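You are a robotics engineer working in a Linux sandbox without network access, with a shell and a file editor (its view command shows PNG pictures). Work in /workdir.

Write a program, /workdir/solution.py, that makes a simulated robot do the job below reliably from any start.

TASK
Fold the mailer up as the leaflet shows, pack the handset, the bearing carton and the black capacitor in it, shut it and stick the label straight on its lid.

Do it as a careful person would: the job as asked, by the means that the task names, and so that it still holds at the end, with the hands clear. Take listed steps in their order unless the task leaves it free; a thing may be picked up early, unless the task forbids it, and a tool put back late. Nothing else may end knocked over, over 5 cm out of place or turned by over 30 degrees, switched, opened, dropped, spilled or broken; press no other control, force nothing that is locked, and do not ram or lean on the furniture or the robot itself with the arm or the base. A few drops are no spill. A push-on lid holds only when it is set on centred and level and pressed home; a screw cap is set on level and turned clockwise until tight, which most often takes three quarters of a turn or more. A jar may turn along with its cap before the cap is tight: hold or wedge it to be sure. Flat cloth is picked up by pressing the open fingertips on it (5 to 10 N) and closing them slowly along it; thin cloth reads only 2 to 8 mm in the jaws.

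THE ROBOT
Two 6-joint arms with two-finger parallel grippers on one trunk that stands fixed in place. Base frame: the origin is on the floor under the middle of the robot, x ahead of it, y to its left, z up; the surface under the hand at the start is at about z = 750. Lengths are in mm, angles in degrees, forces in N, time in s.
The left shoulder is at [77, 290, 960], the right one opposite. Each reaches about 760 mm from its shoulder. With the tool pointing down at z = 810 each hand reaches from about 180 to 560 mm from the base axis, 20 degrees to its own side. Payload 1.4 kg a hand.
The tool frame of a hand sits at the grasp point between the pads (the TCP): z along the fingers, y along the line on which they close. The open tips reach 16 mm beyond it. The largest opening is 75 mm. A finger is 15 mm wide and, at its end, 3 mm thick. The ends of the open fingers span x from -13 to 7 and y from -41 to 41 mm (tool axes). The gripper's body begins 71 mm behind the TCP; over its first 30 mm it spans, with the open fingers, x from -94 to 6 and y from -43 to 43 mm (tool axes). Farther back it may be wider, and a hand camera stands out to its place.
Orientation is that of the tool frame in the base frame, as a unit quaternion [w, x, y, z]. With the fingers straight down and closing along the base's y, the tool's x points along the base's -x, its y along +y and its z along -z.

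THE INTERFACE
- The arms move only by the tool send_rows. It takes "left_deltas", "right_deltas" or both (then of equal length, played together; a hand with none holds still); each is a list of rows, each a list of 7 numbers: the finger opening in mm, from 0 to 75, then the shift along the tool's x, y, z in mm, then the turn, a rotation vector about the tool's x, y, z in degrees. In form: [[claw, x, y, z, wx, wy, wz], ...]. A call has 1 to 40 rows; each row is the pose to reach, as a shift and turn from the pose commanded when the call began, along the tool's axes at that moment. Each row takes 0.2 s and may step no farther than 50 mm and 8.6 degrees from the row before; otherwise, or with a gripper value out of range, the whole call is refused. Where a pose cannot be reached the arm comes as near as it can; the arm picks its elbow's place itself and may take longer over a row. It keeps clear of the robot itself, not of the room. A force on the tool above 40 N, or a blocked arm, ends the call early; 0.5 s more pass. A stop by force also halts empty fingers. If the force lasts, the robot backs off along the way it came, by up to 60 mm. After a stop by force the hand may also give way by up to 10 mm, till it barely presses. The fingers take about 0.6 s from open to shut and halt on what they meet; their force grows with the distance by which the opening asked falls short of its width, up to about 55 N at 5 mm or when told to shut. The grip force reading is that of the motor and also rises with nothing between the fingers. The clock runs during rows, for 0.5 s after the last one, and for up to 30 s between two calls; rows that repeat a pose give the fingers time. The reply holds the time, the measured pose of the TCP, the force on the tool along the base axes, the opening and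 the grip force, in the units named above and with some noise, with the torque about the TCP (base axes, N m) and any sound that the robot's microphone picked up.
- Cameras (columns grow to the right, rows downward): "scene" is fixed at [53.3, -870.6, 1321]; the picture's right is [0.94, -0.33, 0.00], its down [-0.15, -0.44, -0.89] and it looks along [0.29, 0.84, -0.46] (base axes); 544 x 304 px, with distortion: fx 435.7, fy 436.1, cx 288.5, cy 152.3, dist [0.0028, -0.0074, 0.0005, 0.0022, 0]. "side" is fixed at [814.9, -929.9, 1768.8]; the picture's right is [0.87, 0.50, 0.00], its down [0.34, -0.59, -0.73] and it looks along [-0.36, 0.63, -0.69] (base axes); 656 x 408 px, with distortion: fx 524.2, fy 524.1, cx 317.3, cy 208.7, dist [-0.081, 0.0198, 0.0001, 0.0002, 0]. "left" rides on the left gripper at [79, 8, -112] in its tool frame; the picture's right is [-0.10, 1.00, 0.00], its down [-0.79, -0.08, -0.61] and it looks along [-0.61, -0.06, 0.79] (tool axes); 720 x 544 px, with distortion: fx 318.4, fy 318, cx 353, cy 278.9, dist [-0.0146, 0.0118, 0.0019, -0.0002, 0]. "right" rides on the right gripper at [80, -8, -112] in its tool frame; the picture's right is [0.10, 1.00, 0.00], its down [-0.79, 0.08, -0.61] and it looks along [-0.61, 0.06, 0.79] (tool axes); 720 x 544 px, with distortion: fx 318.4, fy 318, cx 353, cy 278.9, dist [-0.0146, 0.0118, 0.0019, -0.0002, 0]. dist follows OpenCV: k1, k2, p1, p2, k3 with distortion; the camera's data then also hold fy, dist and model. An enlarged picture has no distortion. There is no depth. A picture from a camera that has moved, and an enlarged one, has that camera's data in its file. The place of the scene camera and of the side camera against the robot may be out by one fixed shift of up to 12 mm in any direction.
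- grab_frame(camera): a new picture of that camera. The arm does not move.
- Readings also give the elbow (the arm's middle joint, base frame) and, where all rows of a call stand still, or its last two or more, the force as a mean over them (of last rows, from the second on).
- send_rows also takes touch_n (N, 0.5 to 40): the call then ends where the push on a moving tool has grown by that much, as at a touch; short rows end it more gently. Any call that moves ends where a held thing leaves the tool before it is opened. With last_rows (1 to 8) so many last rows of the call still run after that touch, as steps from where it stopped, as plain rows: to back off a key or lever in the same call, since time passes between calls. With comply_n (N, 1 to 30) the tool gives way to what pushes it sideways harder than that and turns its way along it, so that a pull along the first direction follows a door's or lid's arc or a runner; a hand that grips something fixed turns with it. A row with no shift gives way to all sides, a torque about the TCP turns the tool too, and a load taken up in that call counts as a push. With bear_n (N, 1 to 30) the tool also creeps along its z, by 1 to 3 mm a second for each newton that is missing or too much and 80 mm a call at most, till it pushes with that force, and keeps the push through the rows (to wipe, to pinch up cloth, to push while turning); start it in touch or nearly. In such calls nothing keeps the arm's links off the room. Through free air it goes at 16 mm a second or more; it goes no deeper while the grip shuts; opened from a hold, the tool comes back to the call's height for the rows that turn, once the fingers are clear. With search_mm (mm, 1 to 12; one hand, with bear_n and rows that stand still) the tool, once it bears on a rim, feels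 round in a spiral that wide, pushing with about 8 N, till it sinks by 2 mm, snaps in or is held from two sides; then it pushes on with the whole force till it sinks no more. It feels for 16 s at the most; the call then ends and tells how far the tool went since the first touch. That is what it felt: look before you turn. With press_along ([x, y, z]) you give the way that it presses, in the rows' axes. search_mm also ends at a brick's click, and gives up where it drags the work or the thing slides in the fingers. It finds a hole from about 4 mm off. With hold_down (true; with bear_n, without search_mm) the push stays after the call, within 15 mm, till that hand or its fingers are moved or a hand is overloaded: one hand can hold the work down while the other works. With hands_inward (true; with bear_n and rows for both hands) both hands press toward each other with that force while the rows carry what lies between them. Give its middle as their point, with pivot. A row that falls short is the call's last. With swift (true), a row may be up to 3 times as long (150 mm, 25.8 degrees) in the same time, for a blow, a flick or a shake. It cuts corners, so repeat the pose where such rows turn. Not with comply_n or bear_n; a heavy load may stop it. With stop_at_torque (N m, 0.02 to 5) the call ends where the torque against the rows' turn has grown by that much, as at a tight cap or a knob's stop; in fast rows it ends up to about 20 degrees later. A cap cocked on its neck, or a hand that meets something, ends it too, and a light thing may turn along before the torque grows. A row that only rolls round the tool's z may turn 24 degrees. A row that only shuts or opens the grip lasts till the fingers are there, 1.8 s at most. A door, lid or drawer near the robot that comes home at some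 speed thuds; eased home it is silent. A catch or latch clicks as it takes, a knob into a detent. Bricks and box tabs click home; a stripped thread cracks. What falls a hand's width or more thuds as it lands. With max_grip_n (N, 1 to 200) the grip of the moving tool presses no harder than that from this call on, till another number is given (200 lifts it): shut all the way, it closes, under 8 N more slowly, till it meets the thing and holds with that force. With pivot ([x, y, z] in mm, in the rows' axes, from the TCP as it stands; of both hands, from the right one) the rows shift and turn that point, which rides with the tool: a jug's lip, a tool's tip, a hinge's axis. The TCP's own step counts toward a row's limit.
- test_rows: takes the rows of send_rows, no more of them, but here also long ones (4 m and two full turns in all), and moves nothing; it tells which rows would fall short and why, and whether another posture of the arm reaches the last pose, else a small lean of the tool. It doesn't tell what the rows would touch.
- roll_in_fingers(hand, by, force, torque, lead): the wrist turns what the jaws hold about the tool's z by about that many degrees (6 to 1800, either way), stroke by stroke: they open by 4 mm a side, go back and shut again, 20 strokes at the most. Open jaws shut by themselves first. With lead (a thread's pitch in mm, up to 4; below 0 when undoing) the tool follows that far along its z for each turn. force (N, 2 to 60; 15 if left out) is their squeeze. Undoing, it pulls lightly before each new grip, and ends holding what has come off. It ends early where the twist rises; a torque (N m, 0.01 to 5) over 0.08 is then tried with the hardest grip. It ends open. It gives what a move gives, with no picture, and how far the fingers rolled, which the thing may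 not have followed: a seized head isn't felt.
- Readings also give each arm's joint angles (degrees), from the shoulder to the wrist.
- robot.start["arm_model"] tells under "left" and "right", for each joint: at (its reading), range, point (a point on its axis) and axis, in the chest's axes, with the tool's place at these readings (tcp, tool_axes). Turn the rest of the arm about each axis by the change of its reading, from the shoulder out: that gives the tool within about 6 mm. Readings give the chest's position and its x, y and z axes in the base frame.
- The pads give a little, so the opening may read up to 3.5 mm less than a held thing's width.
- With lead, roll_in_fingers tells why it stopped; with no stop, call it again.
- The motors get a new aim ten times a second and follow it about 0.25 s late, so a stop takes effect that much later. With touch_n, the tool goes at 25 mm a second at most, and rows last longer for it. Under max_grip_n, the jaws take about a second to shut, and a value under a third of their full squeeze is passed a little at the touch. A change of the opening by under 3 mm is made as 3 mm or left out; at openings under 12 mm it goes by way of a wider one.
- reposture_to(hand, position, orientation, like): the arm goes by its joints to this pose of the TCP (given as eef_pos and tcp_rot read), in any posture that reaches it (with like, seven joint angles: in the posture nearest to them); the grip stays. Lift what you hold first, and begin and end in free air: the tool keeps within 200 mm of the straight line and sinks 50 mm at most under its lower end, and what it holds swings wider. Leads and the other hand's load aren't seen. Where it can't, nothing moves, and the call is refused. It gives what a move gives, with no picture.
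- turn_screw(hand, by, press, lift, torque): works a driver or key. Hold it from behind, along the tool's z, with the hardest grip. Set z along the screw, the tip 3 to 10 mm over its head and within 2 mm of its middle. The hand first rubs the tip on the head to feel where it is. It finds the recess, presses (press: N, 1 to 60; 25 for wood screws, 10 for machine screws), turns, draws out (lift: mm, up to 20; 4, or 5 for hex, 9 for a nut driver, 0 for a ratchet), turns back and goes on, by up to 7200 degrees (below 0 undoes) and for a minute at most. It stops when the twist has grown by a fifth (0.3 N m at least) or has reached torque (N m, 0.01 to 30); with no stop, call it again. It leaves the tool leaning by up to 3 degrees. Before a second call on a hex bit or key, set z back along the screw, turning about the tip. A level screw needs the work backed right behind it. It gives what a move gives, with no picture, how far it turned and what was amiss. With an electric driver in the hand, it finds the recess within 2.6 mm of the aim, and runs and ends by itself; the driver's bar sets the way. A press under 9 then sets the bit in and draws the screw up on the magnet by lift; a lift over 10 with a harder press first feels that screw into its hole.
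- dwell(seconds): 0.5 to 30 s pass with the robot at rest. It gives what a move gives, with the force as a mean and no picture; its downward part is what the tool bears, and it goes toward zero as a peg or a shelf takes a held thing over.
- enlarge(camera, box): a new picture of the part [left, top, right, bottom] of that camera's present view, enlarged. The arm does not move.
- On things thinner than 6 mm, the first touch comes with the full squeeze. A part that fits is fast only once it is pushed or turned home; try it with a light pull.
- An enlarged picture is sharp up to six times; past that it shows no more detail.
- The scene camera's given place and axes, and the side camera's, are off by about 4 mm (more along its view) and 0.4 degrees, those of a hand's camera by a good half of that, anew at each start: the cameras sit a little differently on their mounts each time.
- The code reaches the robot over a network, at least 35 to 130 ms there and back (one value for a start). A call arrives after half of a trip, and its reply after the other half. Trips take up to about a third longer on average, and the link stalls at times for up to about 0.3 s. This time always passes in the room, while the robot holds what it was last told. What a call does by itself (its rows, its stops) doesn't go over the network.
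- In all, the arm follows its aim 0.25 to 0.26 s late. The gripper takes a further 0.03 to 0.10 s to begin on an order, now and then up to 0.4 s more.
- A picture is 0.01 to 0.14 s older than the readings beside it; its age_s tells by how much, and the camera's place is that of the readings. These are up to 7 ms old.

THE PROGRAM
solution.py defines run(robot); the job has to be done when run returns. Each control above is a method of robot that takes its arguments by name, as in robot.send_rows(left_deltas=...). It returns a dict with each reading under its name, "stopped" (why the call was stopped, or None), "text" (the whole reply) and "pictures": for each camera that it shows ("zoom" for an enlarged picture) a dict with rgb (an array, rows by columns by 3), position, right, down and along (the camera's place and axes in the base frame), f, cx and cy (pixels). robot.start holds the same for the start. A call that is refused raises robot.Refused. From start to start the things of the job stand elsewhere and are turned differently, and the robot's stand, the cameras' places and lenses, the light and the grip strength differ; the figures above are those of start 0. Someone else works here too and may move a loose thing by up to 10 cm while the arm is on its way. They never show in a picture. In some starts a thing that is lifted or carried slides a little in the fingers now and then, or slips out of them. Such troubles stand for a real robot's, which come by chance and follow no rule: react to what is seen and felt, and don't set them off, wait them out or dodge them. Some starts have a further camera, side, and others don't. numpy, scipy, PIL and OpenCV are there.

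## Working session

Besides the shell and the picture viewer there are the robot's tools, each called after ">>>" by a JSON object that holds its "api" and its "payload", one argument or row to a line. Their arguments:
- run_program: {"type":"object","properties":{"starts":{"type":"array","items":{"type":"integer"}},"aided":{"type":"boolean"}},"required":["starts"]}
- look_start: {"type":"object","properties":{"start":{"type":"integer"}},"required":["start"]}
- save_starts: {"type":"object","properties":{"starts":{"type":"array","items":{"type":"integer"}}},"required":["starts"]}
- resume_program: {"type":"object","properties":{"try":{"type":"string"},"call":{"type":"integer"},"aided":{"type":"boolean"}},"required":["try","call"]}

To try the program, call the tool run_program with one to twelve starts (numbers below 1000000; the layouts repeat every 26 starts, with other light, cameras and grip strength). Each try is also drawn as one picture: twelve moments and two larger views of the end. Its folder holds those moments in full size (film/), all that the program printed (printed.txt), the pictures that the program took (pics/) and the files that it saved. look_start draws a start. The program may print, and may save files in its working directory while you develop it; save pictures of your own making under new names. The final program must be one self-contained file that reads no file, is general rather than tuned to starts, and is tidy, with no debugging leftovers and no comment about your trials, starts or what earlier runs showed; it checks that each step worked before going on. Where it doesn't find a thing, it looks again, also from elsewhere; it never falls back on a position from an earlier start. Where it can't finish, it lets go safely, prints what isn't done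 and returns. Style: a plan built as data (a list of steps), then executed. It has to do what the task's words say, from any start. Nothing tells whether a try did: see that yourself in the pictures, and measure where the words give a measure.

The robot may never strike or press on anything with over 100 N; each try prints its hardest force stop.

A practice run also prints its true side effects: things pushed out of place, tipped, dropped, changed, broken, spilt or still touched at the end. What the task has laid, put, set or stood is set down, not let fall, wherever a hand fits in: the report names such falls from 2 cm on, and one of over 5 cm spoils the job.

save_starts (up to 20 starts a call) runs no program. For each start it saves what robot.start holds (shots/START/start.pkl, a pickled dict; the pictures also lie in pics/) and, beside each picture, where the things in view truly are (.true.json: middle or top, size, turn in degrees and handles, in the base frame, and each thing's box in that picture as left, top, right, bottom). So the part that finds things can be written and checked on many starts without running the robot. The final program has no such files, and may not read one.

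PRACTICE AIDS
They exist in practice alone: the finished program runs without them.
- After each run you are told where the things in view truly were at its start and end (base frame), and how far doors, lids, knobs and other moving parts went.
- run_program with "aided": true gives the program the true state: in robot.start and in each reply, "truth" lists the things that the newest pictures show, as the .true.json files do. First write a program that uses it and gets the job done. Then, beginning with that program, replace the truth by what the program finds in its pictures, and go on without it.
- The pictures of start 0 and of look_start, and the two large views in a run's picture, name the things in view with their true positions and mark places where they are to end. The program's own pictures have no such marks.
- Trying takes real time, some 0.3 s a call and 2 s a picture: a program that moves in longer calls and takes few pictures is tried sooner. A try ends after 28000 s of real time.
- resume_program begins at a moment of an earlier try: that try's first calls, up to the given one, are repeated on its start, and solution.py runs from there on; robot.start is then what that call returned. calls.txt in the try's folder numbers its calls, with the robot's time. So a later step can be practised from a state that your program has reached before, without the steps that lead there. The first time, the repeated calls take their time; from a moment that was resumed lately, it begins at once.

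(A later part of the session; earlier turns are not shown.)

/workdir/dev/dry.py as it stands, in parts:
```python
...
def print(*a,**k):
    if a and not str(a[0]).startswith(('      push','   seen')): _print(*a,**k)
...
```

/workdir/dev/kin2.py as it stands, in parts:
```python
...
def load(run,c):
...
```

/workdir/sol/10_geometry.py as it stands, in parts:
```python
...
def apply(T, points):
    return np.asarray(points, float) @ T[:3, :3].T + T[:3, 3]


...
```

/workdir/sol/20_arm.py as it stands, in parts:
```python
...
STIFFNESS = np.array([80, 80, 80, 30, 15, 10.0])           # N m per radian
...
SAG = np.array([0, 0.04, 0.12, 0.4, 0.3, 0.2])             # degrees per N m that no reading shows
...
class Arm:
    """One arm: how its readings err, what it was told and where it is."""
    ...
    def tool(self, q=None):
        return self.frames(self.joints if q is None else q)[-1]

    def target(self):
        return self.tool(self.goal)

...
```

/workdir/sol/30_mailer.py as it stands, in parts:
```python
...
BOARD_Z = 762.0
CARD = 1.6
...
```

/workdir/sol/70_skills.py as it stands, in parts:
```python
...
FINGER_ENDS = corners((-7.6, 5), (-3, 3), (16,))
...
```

View /workdir/dev/m.png

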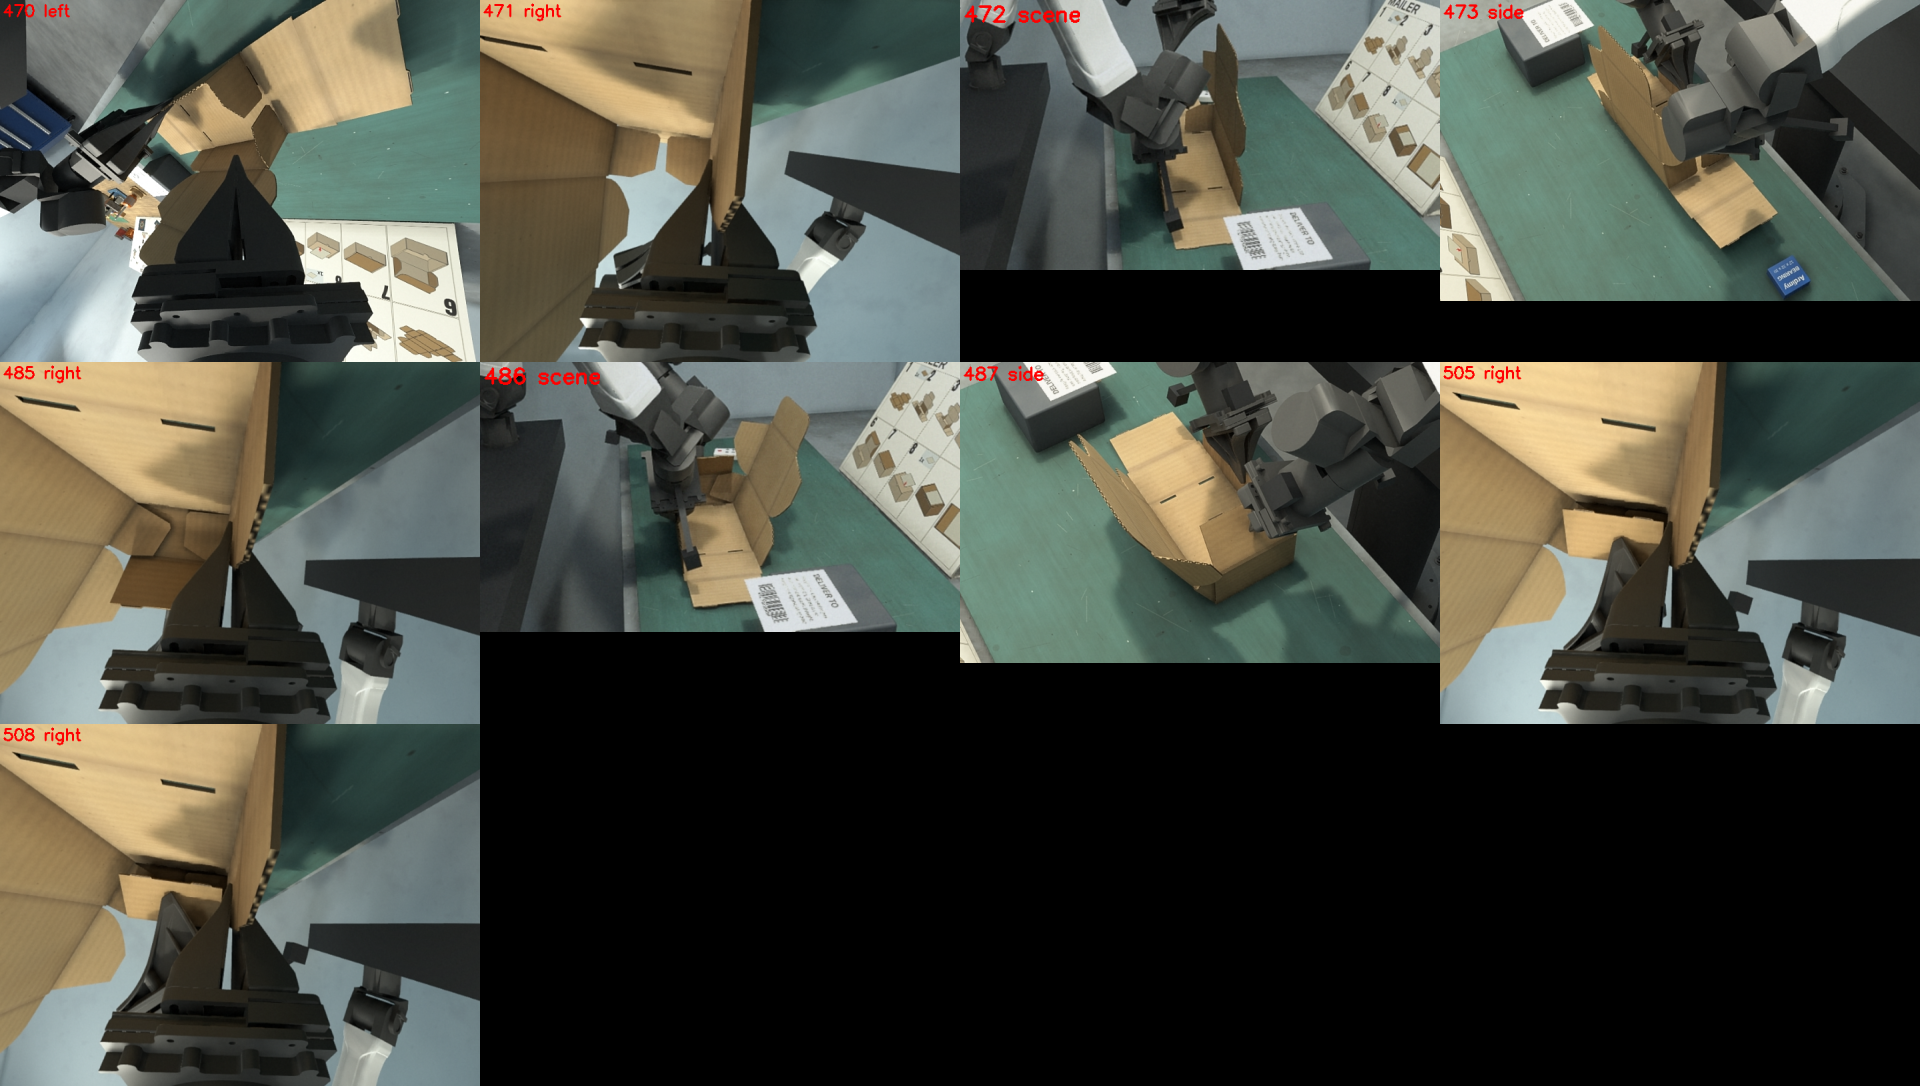

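```bash
cd /workdir && cat > dev/lg.sh <<'E'
# lg.sh run from_pattern lines
awk "/$2/{p=1} p" runs/$1/detail.txt | grep -v "VERDICT.*joint [46]" | grep -v MOVED | sed -e 's/ M \[[^]]*\] yaw [-0-9.]*//' -e 's/real [0-9]* cpu [0-9]*//' -e 's/  */ /g' | cut -c1-${4:-200} | head -$3
E
bash dev/lg.sh 080_start10 "== 14 " 38; echo; bash dev/lg.sh 080_start18 "== 14 " 30; echo;  bash dev/lg.sh 080_start21 "== 14 " 34
```

```text
== 14 hold_box right (call 322)
 [337 t333 ] (true [436.8 -29.2 763. ] 5 tilt 0) front 85/90 back 84/81 lid 5/2 LFE 14/-1 LW 3/2 RFE -4/-1
== 15 shift_box right work_place (call 337)
 [351 t345 ] (true [424.8 -25.2 763. ] 0 tilt 0) front 88/89 back 80/81 lid 4/2 LFE 14/-1 LW 3/2 RFE -4/-1
== 16 square_back_wall left (call 351)
 [360 t353 squared] (true [424.8 -25.2 763. ] 0 tilt 0) front 88/89 back 95/98 lid 4/2 LFE 14/? LW 3/2 RFE -4/-1
 [360 ] l tip(m) [ 44.6 99.5 120.1] miss [2.4 0.8 3.8] F [ 3.2 1. -0.9] w 0.0
 [368 t358 ] (true [424.8 -25.2 763. ] 0 tilt 0) front 88/89 back 85/85 lid 3/2 LFE 14/-1 LW 3/2 RFE -4/-1
== 17 fold_ear left back (call 368)
 [394 t378 pushed] (true [424.8 -25.2 763. ] 0 tilt 0) front 88/89 back 85/78 lid 3/2 LFE 14/-1 LBE 149/139 LW 3/2 RFE -4/-1
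 [394 ] l tip(m) [30. 54.7 19. ] miss [ 0.5 -2.5 0.2] F [-1.8 2.5 0.8] w 0.0
 [403 t388 swept] (true [424.8 -24.2 763. ] 0 tilt 0) front 87/89 back 77/77 lid 3/? LFE 14/-1 LBE 83/80 LW 3/2 RFE -4/-1
 [403 t388 ] (true [424.8 -24.2 763. ] 0 tilt 0) front 87/89 back 77/77 lid 3/? LFE 14/-1 LBE 83/80 LW 3/2 RFE -4/-1
== 18 fold_ear left front (call 403)
 [423 t406 pushed] (true [424.8 -24.2 763. ] 0 tilt 0) front 87/89 back 77/77 lid 3/? LFE 149/153 LBE 83/80 LW 3/? RFE -4/-1
 [423 ] l tip(m) [-34.1 55.7 16.3] miss [ 1.5 -0.5 1.6] F [ 2.2 0.5 -0.6] w 0.0
 [432 t414 swept] (true [424.8 -24.2 763. ] 0 tilt 0) front 88/89 back 77/77 lid 3/2 LFE 90/89 LBE 83/? LW 3/? RFE -4/-1
 [432 t414 ] (true [424.8 -24.2 763. ] 0 tilt 0) front 88/89 back 77/77 lid 3/2 LFE 90/89 LBE 83/? LW 3/? RFE -4/-1
== 19 square_back_wall left (call 432)
 [441 t425 squared] (true [424.8 -24.2 766. ] 0 tilt 3) front 88/92 back 95/92 lid 3/6 LFE 90/89 LBE 83/80 LW 3/5 RFE -4/-1
 [441 ] l tip(m) [ 46.1 99.9 122.1] miss [1.7 0.5 1.8] F [ 2.6 0.9 -1.2] w 0.0
 [449 t429 ] (true [424.8 -24.2 763. ] 0 tilt 0) front 88/89 back 86/86 lid 3/3 LFE 90/89 LBE 83/? RFE -4/-1
== 20 roll_side left (call 449)
 [462 t435 tilt 11.0 lack 27.4] (true [419.8 -28.2 773. ] 1 tilt 5) front 89/89 back 86/85 lid 3/3 LFE 90/89 LBE 83/80 RFE -4/-1 RO 6/2 RT 0/3
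 [472 t438 tilt 16.0 lack 13.5] (true [420.9 -31.2 779. ] 0 tilt 7) front 88/89 back 86/85 lid 3/? LFE 90/89 LBE 83/? RFE -4/-1 RO 6/2 RT 0/4
 [482 t442 tilt 18.7 lack 6.6] (true [420.9 -32.2 782. ] 0 tilt 8) front 88/89 back 86/85 lid 3/? LFE 90/89 LBE 83/? RFE -4/-1 RO 6/2 RT 0/5
 [492 t445 tilt 20.0 lack 4.3] (true [420.9 -34.2 783. ] 1 tilt 8) front 88/89 back 86/85 lid 3/? LFE 90/89 LBE 83/? RFE -4/-1 RO 6/2 RT 0/5
 [507 t458 upright] (true [423.8 -26.2 763. ] 0 tilt 0) front 88/90 back 86/? lid 3/3 LFE 90/90 LBE 83/90 LO 90/90 LT 8/23 LI 9/13 RFE -4/-1
 [507 ] l tip(m) [-10.6 60.1 94.1] miss [ 3.8 -2.2 5.2] F [0.8 0.7 1. ] w 0.0
 [524 t471 squeezed] (true [423.8 -25.2 763. ] -1 tilt 0) front 88/90 back 86/83 lid 3/? LFE 90/90 LBE 83/90 LO 90/90 LT 90/72 LI 90/108 RFE -4/-1
 [524 ] l tip(m) [-1.3 76.5 24.4] miss [1.4 7. 2.6] F [ 1.4 -3.7 -0.7] w 6.1
 [527 t478 slid] (true [423.8 -25.2 763. ] -1 tilt 0) front 88/89 back 86/83 lid 3/? LFE 90/90 LBE 83/90 LO 90/90 LT 90/75 LI 90/106 RFE -4/-1
 [527 ] l tip(m) [ 0.4 77.1 8. ] miss [-0.1 6.5 5.1] F [-1.2 -0.9 9.8] w 6.5
 [536 t485 squeezed] (true [423.8 -24.2 763. ] -1 tilt 0) front 88/89 back 86/83 lid 3/? LFE 90/90 LBE 83/90 LO 90/90 LT 90/70 LI 90/110 RFE -4/-1
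 [536 ] l tip(m) [-1. 77.7 30. ] miss [ 1. 5.9 -2.9] F [-1.6 -2.3 1.9] w 6.1
 [539 t492 slid] (true [423.8 -24.2 763. ] -1 tilt 0) front 88/89 back 86/83 lid 3/? LFE 90/90 LBE 83/90 LO 90/90 LT 90/76 LI 90/104 RFE -4/-1
 [539 ] l tip(m) [ 1.8 78.5 5.3] miss [-1.5 5.2 7.8] F [-1. -1.2 14.1] w 6.5
 [548 t501 squeezed] (true [422.8 -24.2 763. ] -1 tilt 0) front 88/89 back 86/83 lid 3/? LFE 90/90 LBE 83/90 LO 90/90 LT 90/71 LI 90/109 RFE -4/-1

== 14 hold_box right (call 332)
 [347 t351 ] (true [431.1 6.7 763. ] 5 tilt 0) front 88/90 back 85/82 lid 3/2
== 15 shift_box right work_place (call 347)
== 16 square_back_wall left (call 347)
== 17 fold_ear left back (call 347)
 REACH 376 the right forearm leant on something, up to 12 N
 REACH 378 the right forearm leant on something, up to 17 N
 REACH 380 the right forearm leant on something, up to 10 N
 REACH 382 the right forearm leant on something, up to 7 N
 [383 t380 pushed] (true [446.1 -18.3 765. ] -5 tilt 1) front 88/92 back 85/? lid 3/? LBE 149/34 LO 0/-4 LW 2/-70
 [383 ] l tip(m) [70.2 83.3 51.2] miss [-37.4 -34.7 -31.4] F [ 1.7 12.2 4.9] w 0.0
 REACH 386 the right forearm leant on something, up to 6 N
FAILED Trouble('the mailer is not where it should be') ['fold_ear:2060', 'fold_over:1641', 'look:1219']
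 [392 ] l tip(m) [-51.9 142.8 135. ] miss [-0.6 0.3 1.4] F [ 1.2 0.3 -1.6] w 0.0
 [392 ] r tip(m) [-55.1 -42.7 30.6] miss [-1.9 13.3 5.6] F [-0.9 -6.6 19.2] w 1.7
 [396 t391 fail] (true [436.1 -9.3 764. ] 2 tilt 1) front 88/93 back 85/93 lid 3/11 LBE 88/?
Trying to fold the left ears in and roll the left wall over them: the mailer is not where it should be
 [416 t402 recovered] (true [434.1 -6.3 763. ] 3 tilt 0) front 88/? back 84/? lid 3/2 LFE -4/-1 LBE 16/18 LT -11/1 LI 13/1 LW 2/-40
== 14 hold_box right (call 416)
 [431 t415 ] (true [432.1 -6.3 763. ] 3 tilt 0) front 89/90 back 84/83 lid 3/2 LFE -4/-1 LBE 16/? LT -11/? LI 13/?
== 15 shift_box right work_place (call 431)
== 16 square_back_wall left (call 431)
== 17 fold_ear left back (call 431)
 [451 t433 pushed] (true [433.1 -6.3 763. ] 3 tilt 0) front 89/90 back 84/74 lid 3/2 LFE -4/-1 LBE 149/143 LT -11/1 LI 13/?
 [451 ] l tip(m) [31.2 53.8 20.5] miss [-0.4 -1.7 -0.9] F [-2.6 2.3 1.1] w 0.0
 [460 t444 swept] (true [433.1 -6.3 763. ] 3 tilt 0) front 90/90 back 71/72 lid 3/? LFE -4/-1 LBE 84/? LT -11/1 LI 13/?
 [460 t444 ] (true [433.1 -6.3 763. ] 3 tilt 0) front 90/90 back 71/72 lid 3/? LFE -4/-1 LBE 84/? LT -11/1 LI 13/?
== 18 fold_ear left front (call 460)
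 [484 t467 pushed] (true [433.1 -5.3 763. ] 3 tilt 0) front 90/90 back 71/72 lid 3/? LFE 149/153 LBE 84/83 LT -11/1 LI 13/1
 [484 ] l tip(m) [-33.1 55.8 15.8] miss [ 1.6 -0.3 1.3] F [ 1.7 0.3 -0.5] w 0.0

== 14 hold_box right (call 254)
 [269 t261 ] (true [431.6 1.5 763. ] 16 tilt 0) front 87/90 back 83/81 lid 6/? LW -9/-10
== 15 shift_box right work_place (call 269)
 [283 t273 ] (true [424.6 0.4 763. ] 12 tilt 0) front 88/89 back 80/81 lid 5/? LW -9/-10
== 16 square_back_wall left (call 283)
 [292 t280 squared] (true [424.6 0.4 763. ] 12 tilt 0) front 88/89 back 95/99 lid 5/3 LW -9/-9
 [292 ] l tip(m) [ 46.6 98.5 120.9] miss [4.1 1. 3.8] F [2.1 0.5 0.2] w 0.0
 [300 t285 ] (true [424.6 1.4 763. ] 12 tilt 0) front 88/89 back 84/84 lid 4/3 LW -10/-10
== 17 fold_ear left back (call 300)
 [332 t306 pushed] (true [425.6 -2.5 763. ] 10 tilt 0) front 88/90 back 84/92 lid 4/? LBE 149/52 LW -10/-10
 [332 ] l tip(m) [65.2 78.6 18.9] miss [-26.2 -33.7 0.8] F [-1.8 10.5 5.3] w 0.0
 [341 t318 swept] (true [419.6 -0.6 763. ] 13 tilt 0) front 90/91 back 84/85 lid 4/2 LBE 116/? LW -10/-10
 [341 t318 ] (true [419.6 -0.6 763. ] 13 tilt 0) front 90/91 back 84/85 lid 4/2 LBE 116/? LW -10/-10
== 18 fold_ear left front (call 341)
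 [363 t334 pushed] (true [419.6 -0.6 763. ] 13 tilt 0) front 90/91 back 84/84 lid 4/? LFE 149/156 LBE 116/30 LW -10/?
 [363 ] l tip(m) [-33.3 57.2 15. ] miss [ 2.5 -1.1 2. ] F [-0.2 1.1 0.5] w 0.0
 [372 t343 swept] (true [419.6 -0.6 763. ] 13 tilt 0) front 90/91 back 83/84 lid 4/2 LFE 91/91 LBE 116/? LW -10/-10
 [372 t343 ] (true [419.6 -0.6 763. ] 13 tilt 0) front 90/91 back 83/84 lid 4/2 LFE 91/91 LBE 116/? LW -10/-10
== 19 square_back_wall left (call 372)
== 20 roll_side left (call 372)
 [385 t348 tilt 11.0 lack 27.9] (true [419.6 -4.6 773. ] 13 tilt 5) front 90/90 back 83/84 lid 4/2 LFE 91/91 LBE 116/? LW -10/-10 RO 6/2 RT 0/3
 [395 t351 tilt 16.0 lack 9.2] (true [420.7 -7.6 780. ] 12 tilt 8) front 90/90 back 83/84 lid 4/2 LFE 91/91 LBE 116/? LW -10/-10 RO 6/2 RT 0/4
 [405 t354 tilt 17.8 lack 7.8] (true [421.7 -8.6 781. ] 13 tilt 8) front 90/90 back 83/84 lid 4/2 LFE 91/91 LBE 116/? LW -10/-10 RO 6/2 RT 0/5
 [415 t358 tilt 19.4 lack 4.2] (true [422.7 -11.6 782. ] 12 tilt 8) front 90/90 back 83/84 lid 4/? LFE 91/91 LBE 116/? LW -10/-10 RO 6/2 RT 0/4
FAILED Trouble('the mailer is not where it should be') ['roll_side:2172', 'look:1219']
 [429 ] l tip(m) [-3.8 67.7 89.2] miss [ 6.2 -3.9 9. ] F [-4.3 2.5 1.5] w 0.0
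 [429 ] r tip(m) [-55.4 -32.3 34.1] miss [ 1.2 0.3 -0.2] F [-0.3 -0.8 13.5] w 1.5
 [433 t373 fail] (true [419.6 -1.6 763. ] 11 tilt 0) front 90/91 back 83/? lid 4/? LFE 91/91 LBE 116/95 LO 90/90 LT 21/28 LI 21/14 LW -10/?
Trying to fold the left ears in and roll the left wall over them: the mailer is not where it should be
 [457 t387 recovered] (true [419.6 -1.6 763. ] 12 tilt 0) front 90/83 back 53/? lid 4/? LFE 92/91 LBE 57/58 LO 46/45 LT 10/13 LI 3/1 LW -10/?
== 14 hold_box right (call 457)
 [472 t397 ] (true [416.6 -2.6 763. ] 11 tilt 0) front 91/90 back 53/55 lid 4/? LFE 92/91 LBE 57/? LO 46/? LT 10/13 LI 3/1 LW -10/?
== 15 shift_box right work_place (call 472)
 [486 t408 ] (true [423.6 -1.6 763. ] 0 tilt 0) front 91/90 back 55/56 lid 3/? LFE 92/91 LBE 57/? LO 46/? LT 10/13 LI 3/1 LW -10/?
```

```bash
cd /workdir && cat > dev/f14.py <<'E'
exec(open('/workdir/dev/lib.py').read())
FLEX=np.radians(SAG*STIFFNESS)
rows=[]
for d in sorted(glob.glob('/workdir/runs/0[78][07]_start*')):
    last=None
    for f in sorted(glob.glob(d+'/v0[123]*.pkl'))[::2]:
        st=pickle.load(open(f,'rb'))['state']
        for h,a in st['arms'].items():
            A=Arm(h); A.__dict__.update(a)
            if A.opening==0 and A.width<0.4 and np.abs(A.lead).max()>4:
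                low=lambda T:apply(T,FINGER_ENDS)[:,2].min()-BOARD_Z-CARD
                if abs(low(A.target()))<0.5 and (last is None or np.abs(A.goal-last).max()>1):
                    last=A.goal; tau=A.goal+A.lead-A.joints
                    J=[(low(A.tool(A.joints-0.1*np.eye(6)[i]))-low(A.tool()))/0.1*tau[i] for i in range(6)]
                    rows.append((low(A.tool()),low(A.tool(A.joints-FLEX*tau)),*J))
R=np.array(rows); print(len(R),R[:,:2].mean(0),R[:,:2].std(0)); print(np.round(R[:,:2].T,1))
E
OMP_NUM_THREADS=1 python3 dev/f14.py; for s in 2 10 18 21; do grep -h "upright\|tilt [0-9.]* lack" runs/080_start$s/detail.txt | grep -o "\[[0-9]* t.*tilt [0-9])" | head -5; done; sed -n 1,75p sol/40_vision.py | grep -n "doubt"
```

```text
40 [-5.2  2.9] [1.1 2. ]
[[-3.4 -3.2 -5.3 -4.7 -8.  -5.1 -6.3 -3.4 -4.2 -5.  -4.5 -4.5 -5.8 -5.7 -6.8 -6.6 -5.1 -4.7 -4.4 -4.3 -4.4 -6.2 -7.1 -7.1 -3.9 -3.5 -4.  -5.6 -5.7 -5.3 -5.9 -6.1 -6.6 -6.3 -5.  -5.1 -4.7 -3.3 -5.5
  -5.1]
 [ 4.2  3.1  2.8  4.7 -0.6  1.3  2.5  2.9  6.8  2.6  2.3  4.5  2.3  4.   0.6  0.6  5.   2.6  2.6  6.4  1.6  2.1  1.9  1.9  6.1  5.4  4.5  1.7  1.4  5.   1.4  1.3  0.  -1.9  5.3  2.4  2.7  7.3  2.7
   3.3]]
[453 t439 tilt 11.0 lack 14.3] M [429.6  52.6 778.2] yaw -0.2 (true [428.8  51.6 779. ] 0 tilt 7)
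[463 t443 tilt 13.9 lack 15.0] M [430.6  48.2 778.1] yaw -0.6 (true [429.8  47.6 778. ] -1 tilt 7)
[473 t447 tilt 16.9 lack 5.5] M [430.6  47.2 782.2] yaw -0.6 (true [429.8  46.6 782. ] -1 tilt 8)
[488 t461 upright] M [431.6  54.4 762.6] yaw -1.7 (true [431.8  52.6 763. ] -2 tilt 0)
[625 t587 tilt 11.0 lack 8.4] M [435.2  46.9 775. ] yaw 1.5 (true [434.8  46.6 776. ] 2 tilt 6)
[462 t435 tilt 11.0 lack 27.4] M [420.8 -28.  772.8] yaw 0.8 (true [419.8 -28.2 773. ] 1 tilt 5)
[472 t438 tilt 16.0 lack 13.5] M [422.3 -30.6 778.7] yaw 0.3 (true [420.9 -31.2 779. ] 0 tilt 7)
[482 t442 tilt 18.7 lack 6.6] M [422.5 -31.9 781.6] yaw 0.3 (true [420.9 -32.2 782. ] 0 tilt 8)
[492 t445 tilt 20.0 lack 4.3] M [421.6 -33.7 782.5] yaw 0.6 (true [420.9 -34.2 783. ] 1 tilt 8)
[507 t458 upright] M [429.3 -16.9 762.4] yaw -1.1 (true [423.8 -26.2 763. ] 0 tilt 0)
[523 t501 tilt 11.0 lack 15.6] M [432.9  -6.7 778.4] yaw 3.2 (true [432.1  -6.3 779. ] 3 tilt 7)
[533 t505 tilt 14.1 lack 15.1] M [432.6  -8.9 778.4] yaw 3.6 (true [431.1  -8.3 779. ] 4 tilt 7)
[543 t509 tilt 17.1 lack 6.2] M [432.6 -10.3 782.2] yaw 3.7 (true [431.1 -10.3 783. ] 4 tilt 8)
[553 t513 tilt 18.4 lack 2.5] M [433.8 -11.5 784. ] yaw 3.3 (true [432.1 -11.3 784. ] 3 tilt 9)
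[568 t528 upright] M [433.8  -8.2 762.7] yaw 2.5 (true [434.1  -7.3 763. ] 2 tilt 0)
[385 t348 tilt 11.0 lack 27.9] M [420.8  -4.1 773.1] yaw 13.1 (true [419.6  -4.6 773. ] 13 tilt 5)
[395 t351 tilt 16.0 lack 9.2] M [422.5  -6.6 780.9] yaw 12.6 (true [420.7  -7.6 780. ] 12 tilt 8)
[405 t354 tilt 17.8 lack 7.8] M [422.7  -8.7 781.7] yaw 12.7 (true [421.7  -8.6 781. ] 13 tilt 8)
[415 t358 tilt 19.4 lack 4.2] M [424.4 -10.9 783.2] yaw 12.4 (true [422.7 -11.6 782. ] 12 tilt 8)
15:    def __init__(self, picture, camera=None, doubt=(1.0, 0.2)):
17:        self.doubt = doubt
```

```bash
cd /workdir; ls; wc -l sol/*.py; cp -r sol sol_bak_ctx14; cat sol/10_geometry.py sol/20_arm.py
```

```text
build.py
dev
exp
mk.py
pics
runs
shots
sol
sol_bak_ctx10
sol_bak_ctx11
sol_bak_ctx12
sol_bak_ctx13
sol_bak_ctx7
sol_bak_ctx9
solution.py
src
start0
   155 sol/10_geometry.py
   215 sol/20_arm.py
   120 sol/30_mailer.py
   351 sol/40_vision.py
   371 sol/50_cell.py
   146 sol/60_survey.py
   273 sol/70_skills.py
   539 sol/80_fold.py
   178 sol/82_pack.py
   154 sol/84_shut.py
   142 sol/86_label.py
   116 sol/90_plan.py
  2760 total
"""Fold the mailer, pack it, shut it and label it.

The arms are first calibrated against the flat blank. Every crease is then folded well past
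its place, so that it springs back to where it belongs and no hand has to hold it there.
Lengths are in mm, angles in degrees, forces in N; a pose is a 4 x 4 matrix in the base frame.
"""
import re
from collections import namedtuple
from contextlib import suppress
from copy import copy
from functools import lru_cache
from itertools import product

import cv2
import numpy as np
from scipy.ndimage import map_coordinates
from scipy.optimize import least_squares
from scipy.spatial import ConvexHull, cKDTree
from scipy.spatial.transform import Rotation


class Trouble(Exception):
    """A step did not work."""


class OutOfReach(Trouble):
    """The robot would not make a move."""


class Slip(Trouble):
    """A move ended because what was between the fingers gave way or left them."""


# ---------------------------------------------------------------------------- geometry

DOWN = np.diag([-1.0, 1.0, -1.0])
UP = np.array([0.0, 0.0, 1.0])
ZERO = np.zeros(3)
NOTHING = np.zeros((0, 3))


def rx(deg):
    c, s = np.cos(np.radians(deg)), np.sin(np.radians(deg))
    return np.array([[1, 0, 0], [0, c, -s], [0, s, c]])


def ry(deg):
    c, s = np.cos(np.radians(deg)), np.sin(np.radians(deg))
    return np.array([[c, 0, s], [0, 1, 0], [-s, 0, c]])


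def rz(deg):
    c, s = np.cos(np.radians(deg)), np.sin(np.radians(deg))
    return np.array([[c, -s, 0], [s, c, 0], [0, 0, 1]])


def turn(vector):
    return cv2.Rodrigues(np.radians(np.asarray(vector, float)))[0]


def turn_vector(matrix):
    return Rotation.from_matrix(matrix).as_rotvec(degrees=True)


def unit(v):
    return np.asarray(v, float) / np.linalg.norm(v)


def wrap(deg, period=360):
    return (deg + period / 2) % period - period / 2


def pose(position=(0, 0, 0), rotation=None):
    T = np.eye(4)
    T[:3, 3] = position
    if rotation is not None:
        T[:3, :3] = rotation
    return T


def about(point, rotation):
    """The motion that turns about a point."""
    return pose(np.asarray(point, float) - rotation @ point, rotation)


def inv(T):
    return pose(-T[:3, :3].T @ T[:3, 3], T[:3, :3].T)


def apply(T, points):
    return np.asarray(points, float) @ T[:3, :3].T + T[:3, 3]


def yaw_of(T):
    return np.degrees(np.arctan2(T[1, 0], T[0, 0]))


def blend(A, B, t):
    w = turn_vector(A[:3, :3].T @ B[:3, :3])
    return pose(A[:3, 3] + t * (B[:3, 3] - A[:3, 3]), A[:3, :3] @ turn(w * t))


def gap(A, B):
    """Distance and angle between two poses."""
    cosine = (np.trace(A[:3, :3].T @ B[:3, :3]) - 1) / 2
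    return np.linalg.norm(B[:3, 3] - A[:3, 3]), np.degrees(np.arccos(np.clip(cosine, -1, 1)))


def aim(heading, lean, spin):
    """Fingers that lean from straight down toward a heading, spun about their own axis."""
    return rz(heading) @ ry(-lean) @ rz(spin) @ DOWN


def corners(xs, ys, zs):
    return np.array(list(product(xs, ys, zs)), float)


def spaced(a, b, step):
    return np.linspace(a, b, int(np.ceil(np.linalg.norm(np.subtract(b, a)) / step)) + 1)


def block_cloud(xs, ys, zs, step):
    """Points on the faces of a block."""
    points = corners(spaced(*xs, step), spaced(*ys, step), spaced(*zs, step))
    return points[(np.isclose(points, points.min(0)) | np.isclose(points, points.max(0))).any(1)]


def thinned(points, step=6):
    return points[np.unique(points // step @ (1, 1e3, 1e6), return_index=True)[1]]


def inside(outline, points):
    """Which of the 2-d points lie in the polygon."""
    a, b = outline[:, None, :], np.roll(outline, -1, 0)[:, None, :]
    x, y = points[:, 0], points[:, 1]
    dy = b[..., 1] - a[..., 1]
    cross = a[..., 0] + (y - a[..., 1]) * (b[..., 0] - a[..., 0]) / np.where(dy == 0, 1e-9, dy)
    return (((a[..., 1] > y) != (b[..., 1] > y)) & (x < cross)).sum(0) % 2 == 1


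def climb(score, start, steps, halvings):
    """Pattern search for the highest score."""
    best, steps = np.array(start, float), np.array(steps, float)
    top = score(best)
    for _ in range(halvings):
        for _ in range(8):
            before = top
            for step in np.vstack([np.diag(steps), -np.diag(steps)]):
                value = score(best + step)
                if value > top:
                    best, top = best + step, value
            if top == before:
                break
        steps = steps / 2
    return best, top
# ---------------------------------------------------------------------------- the arms' build

HANDS = ('left', 'right')
SIGN = {'left': 1, 'right': -1}
OTHER = {'left': 'right', 'right': 'left'}
JOINT_RANGE = np.array([[-148, 173], [-88, 118], [22, 167], [-88, 88], [2, 178], [-118, 118]], float)
STIFFNESS = np.array([80, 80, 80, 30, 15, 10.0])           # N m per radian
FRICTION = np.array([0.2, 0.75, 0.52, 0.34, 0.34, 0.32])   # degrees by which a joint trails
SAG = np.array([0, 0.04, 0.12, 0.4, 0.3, 0.2])             # degrees per N m that no reading shows
MASSES = ((1.47, (0, 0, 132)), (0.98, (125, 0, 55)), (0.47, (0, 0, -40)), (0.4, (0, 0, -20)), (0.7, (-40, 0, -100)))
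TIP = np.array([-1.0, 0.0, 14.0])
WRIST = np.array([-44, 0, -166.3])
FINGER = ((0, 12.6, 3), (40, 43, 8), (53, 53, 13), (71, 99, 21), (87, 99, 25))   # height, width, thickness


def link_frames(hand, q):
    """Frames of the turret, upper arm, forearm, wrist link, roll motor and tool."""
    s = SIGN[hand]
    turret = pose((60, 300 * s, 960), rz(-s * q[0]))
    upper = turret @ pose((20, 0, 0), ry(q[1]))
    fore = upper @ pose((0, 0, 264), ry(q[2] - 90))
    wrist = fore @ pose((245, 0, 60), ry(q[3] - 90))
    motor = wrist @ pose((0, 0, -74), rx(s * (q[4] - 90)))
    tool = motor @ pose(rotation=rz(s * q[5])) @ pose((-44, 0, -166.3), DOWN)
    return turret, upper, fore, wrist, motor, tool


def forward(hand, q):
    return link_frames(hand, q)[-1]


def inverse(hand, T):
    """Joint angles for a tool pose; the elbow is stretched where the pose is too far away."""
    s = SIGN[hand]
    w = apply(T, WRIST) - (60, 300 * s, 960)
    yaw = np.degrees(np.arctan2(w[1], w[0]))
    M = rz(-yaw) @ T[:3, :3] @ DOWN
    pitch = np.arctan2(M[0, 2], M[2, 2])
    side = np.degrees(np.arcsin(min(1, max(-1, -M[1, 2]))))
    roll = np.degrees(np.arctan2(M[1, 0], M[1, 1]))
    r = np.hypot(w[0], w[1]) - 20 + 74 * np.sin(pitch)
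    z = w[2] + 74 * np.cos(pitch)
    fore = np.hypot(245, 60)
    c = min(1, max(-1, (r * r + z * z - 264 ** 2 - fore ** 2) / (2 * 264 * fore)))
    bend = np.arccos(c)
    q2 = np.degrees(np.arctan2(r, z) - np.arctan2(fore * np.sin(bend), 264 + fore * c))
    q3 = np.degrees(bend + np.arctan2(60, 245))
    return np.array([-s * yaw, q2, q3, 180 + np.degrees(pitch) - q2 - q3, 90 + s * side, s * roll])


def within_range(q):
    return q.clip(JOINT_RANGE[:, 0] + 0.5, JOINT_RANGE[:, 1] - 0.5)


def read_pose(reading, hand):
    w, x, y, z = reading[hand + '_tcp_rot']
    return pose(reading[hand + '_eef_pos'], Rotation.from_quat([x, y, z, w]).as_matrix())


def at(point, rotation, tip=TIP):
    """The tool pose that has the fingertips at a point."""
    return pose(np.asarray(point, float) - rotation @ tip, rotation)


def joint_margin(q):
    return min((q - JOINT_RANGE[:, 0]).min(), (JOINT_RANGE[:, 1] - q).min())


def joint_axes(hand, frames):
    """Direction of, and a point on, each joint's axis."""
    turret, upper, fore, wrist, motor, _ = frames
    s = SIGN[hand]
    axes = [-s * UP, upper[:3, 1], fore[:3, 1], wrist[:3, 1], s * motor[:3, 0], s * motor[:3, 2]]
    return np.array(axes), np.array([F[:3, 3] for F in (turret, upper, fore, wrist, motor, motor)])


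def joint_torques(hand, q, force):
    """What each joint must give, in N m, for the fingertips to push with a force."""
    frames = link_frames(hand, q)
    axes, origins = joint_axes(hand, frames)
    return (np.cross(apply(frames[-1], TIP) - origins, force) * axes).sum(1) / 1000


def sag(hand, q):
    """How far the arm's own weight bends each joint."""
    frames = link_frames(hand, q)
    axes, origins = joint_axes(hand, frames)
    mass = np.array([0] + [m for m, _ in MASSES])
    centres = np.array([(0, 0, 0)] + [apply(F, c) for F, (_, c) in zip(frames[1:], MASSES)])
    arms = np.triu(np.ones((6, 6))) * mass
    levers = arms @ centres - arms.sum(1)[:, None] * origins
    return SAG * 9.81e-3 * (levers[:, 0] * axes[:, 1] - levers[:, 1] * axes[:, 0])


class Shape:
    """A union of convex parts."""

    def __init__(self, parts):
        hulls = [np.unique(ConvexHull(part).equations.round(4), axis=0) for part in parts]
        self.parts = parts
        self.planes = np.vstack(hulls).astype(np.float32)
        self.starts = np.cumsum([0] + [len(hull) for hull in hulls[:-1]])
        self.vertices = np.vstack(parts)
        self.bounds = self.vertices.min(0) - 30, self.vertices.max(0) + 30
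        self.cloud = np.unique(np.vstack([
            spaced(part[i], part[j], 14) for part in parts for face in ConvexHull(part).simplices
            for i, j in zip(face, np.roll(face, 1))]) // 9 * 9 + 4.5, axis=0)

    def distances(self, points):
        beyond = self.planes[:, :3] @ points.T.astype(np.float32) + self.planes[:, 3:]
        return np.maximum.reduceat(beyond, self.starts).min(0)

    def clearance(self, T, points, grant=lambda local: 0):
        """How far the shape, at a pose, is from the nearest point, up to 30 mm."""
        local = apply(inv(T), points)
        local = local[((local > self.bounds[0]) & (local < self.bounds[1])).all(1)]
        return (self.distances(local) + grant(local)).min(initial=30)


@lru_cache(maxsize=None)
def hand_shape(opening, load):
    """The gripper with its camera and the corners of what it carries, in the tool frame."""
    parts = [np.array(load)] if load else []
    for s in (1, -1):
        cuts = [corners((5 - width, 5), (s * opening / 2, s * (opening / 2 + thick)), (16 - height,))
                for height, width, thick in FINGER]
        parts += [np.vstack(pair) for pair in zip(cuts, cuts[1:])]
    ring = [rz(a) @ (33, 0, 0) for a in range(0, 360, 45)]
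    parts.append(corners((-94, 6), (-46, 46), (-71, -101)))
    parts.append(np.array([p + (-44, 0, z) for p in ring for z in (-101, -196)]))
    parts.append(corners((-15, 70), (-10, 10), (-104, -120)))
    parts.append(corners((62, 99), (-22, 22), (-93, -131)))
    return Shape(parts)


def link_spheres(frames):
    """Centres of spheres of 40 mm radius that cover the wrist with its motor, and the forearm."""
    fore, wrist, motor = (F[:3, 3] for F in frames[2:5])
    return np.vstack([apply(frames[3], [(74, 0, -74), (42, 0, -74)]), np.linspace(motor, wrist, 3), np.linspace(wrist, fore, 7)[1:]])


def link_clearance(spheres, points):
    near = points[((points > spheres.min(0) - 70) & (points < spheres.max(0) + 70)).all(1)]
    return np.linalg.norm(near[:, None] - spheres, axis=2).min(initial=70) - 40


def arm_cloud(frames, shape):
    shell = corners((-23, 23), (-23, 23), (-23, 23))
    return np.vstack([apply(frames[-1], shape.cloud)] + [shell + centre for centre in link_spheres(frames)])


class Arm:
    """One arm: how its readings err, what it was told and where it is."""

    def __init__(self, hand):
        self.hand = hand
        self.errors = np.zeros(17)      # joint zeros, foot shift, foot tilt, camera shift, camera turn
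        self.mount = np.eye(4)
        self.joints = np.zeros(6)
        self.command = np.eye(4)
        self.adrift = False             # the robot fell short of a row and took another pose for the command
        self.goal = np.zeros(6)
        self.lead = np.zeros(6)
        self.heading = np.zeros(6)
        self.opening = 75.0
        self.width = 75.0
        self.force = np.zeros(3)
        self.load = ()

    def foot(self):
        tilt = rx(self.errors[9]) @ ry(self.errors[10])
        return pose(self.errors[6:9]) @ about((60, 300 * SIGN[self.hand], 900), tilt)

    def frames(self, q):
        """True link frames at these readings."""
        foot = self.foot()
        return [foot @ F for F in link_frames(self.hand, q + self.errors[:6] + sag(self.hand, q))]

    def tool(self, q=None):
        return self.frames(self.joints if q is None else q)[-1]

    def target(self):
        return self.tool(self.goal)

    def tip(self):
        return apply(self.tool(), TIP)

    def camera(self, q=None):
        return self.tool(q) @ pose(self.errors[11:14]) @ self.mount @ pose(rotation=turn(self.errors[14:17]))

    def readings_for(self, T):
        """The joint readings at which the tool truly has this pose."""
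        q = inverse(self.hand, inv(self.foot()) @ T) - self.errors[:6]
        return q - sag(self.hand, q)

    def lead_for(self, T, force):
        """How far the joints must be sent beyond a pose for the fingertips to push with a force."""
        return np.degrees(joint_torques(self.hand, self.readings_for(T), force) / STIFFNESS)

    def row_to(self, T, opening):
        step = inv(self.command) @ T
        return [float(v) for v in (opening, *step[:3, 3], *turn_vector(step[:3, :3]))]

    def shape(self, opening=None):
        return hand_shape(int(np.ceil((self.opening if opening is None else opening) / 5) * 5), self.load)

    def carries(self, points):
        self.load = tuple(map(tuple, apply(inv(self.target()), points)))

    def cloud(self, q=None, opening=None):
        return arm_cloud(self.frames(self.joints if q is None else q), self.shape(opening))

    def sent_cloud(self):
        """Points on the arm where it is commanded to be: that is what the robot keeps the other arm clear of."""
        return arm_cloud(link_frames(self.hand, self.goal + self.lead), self.shape())
```

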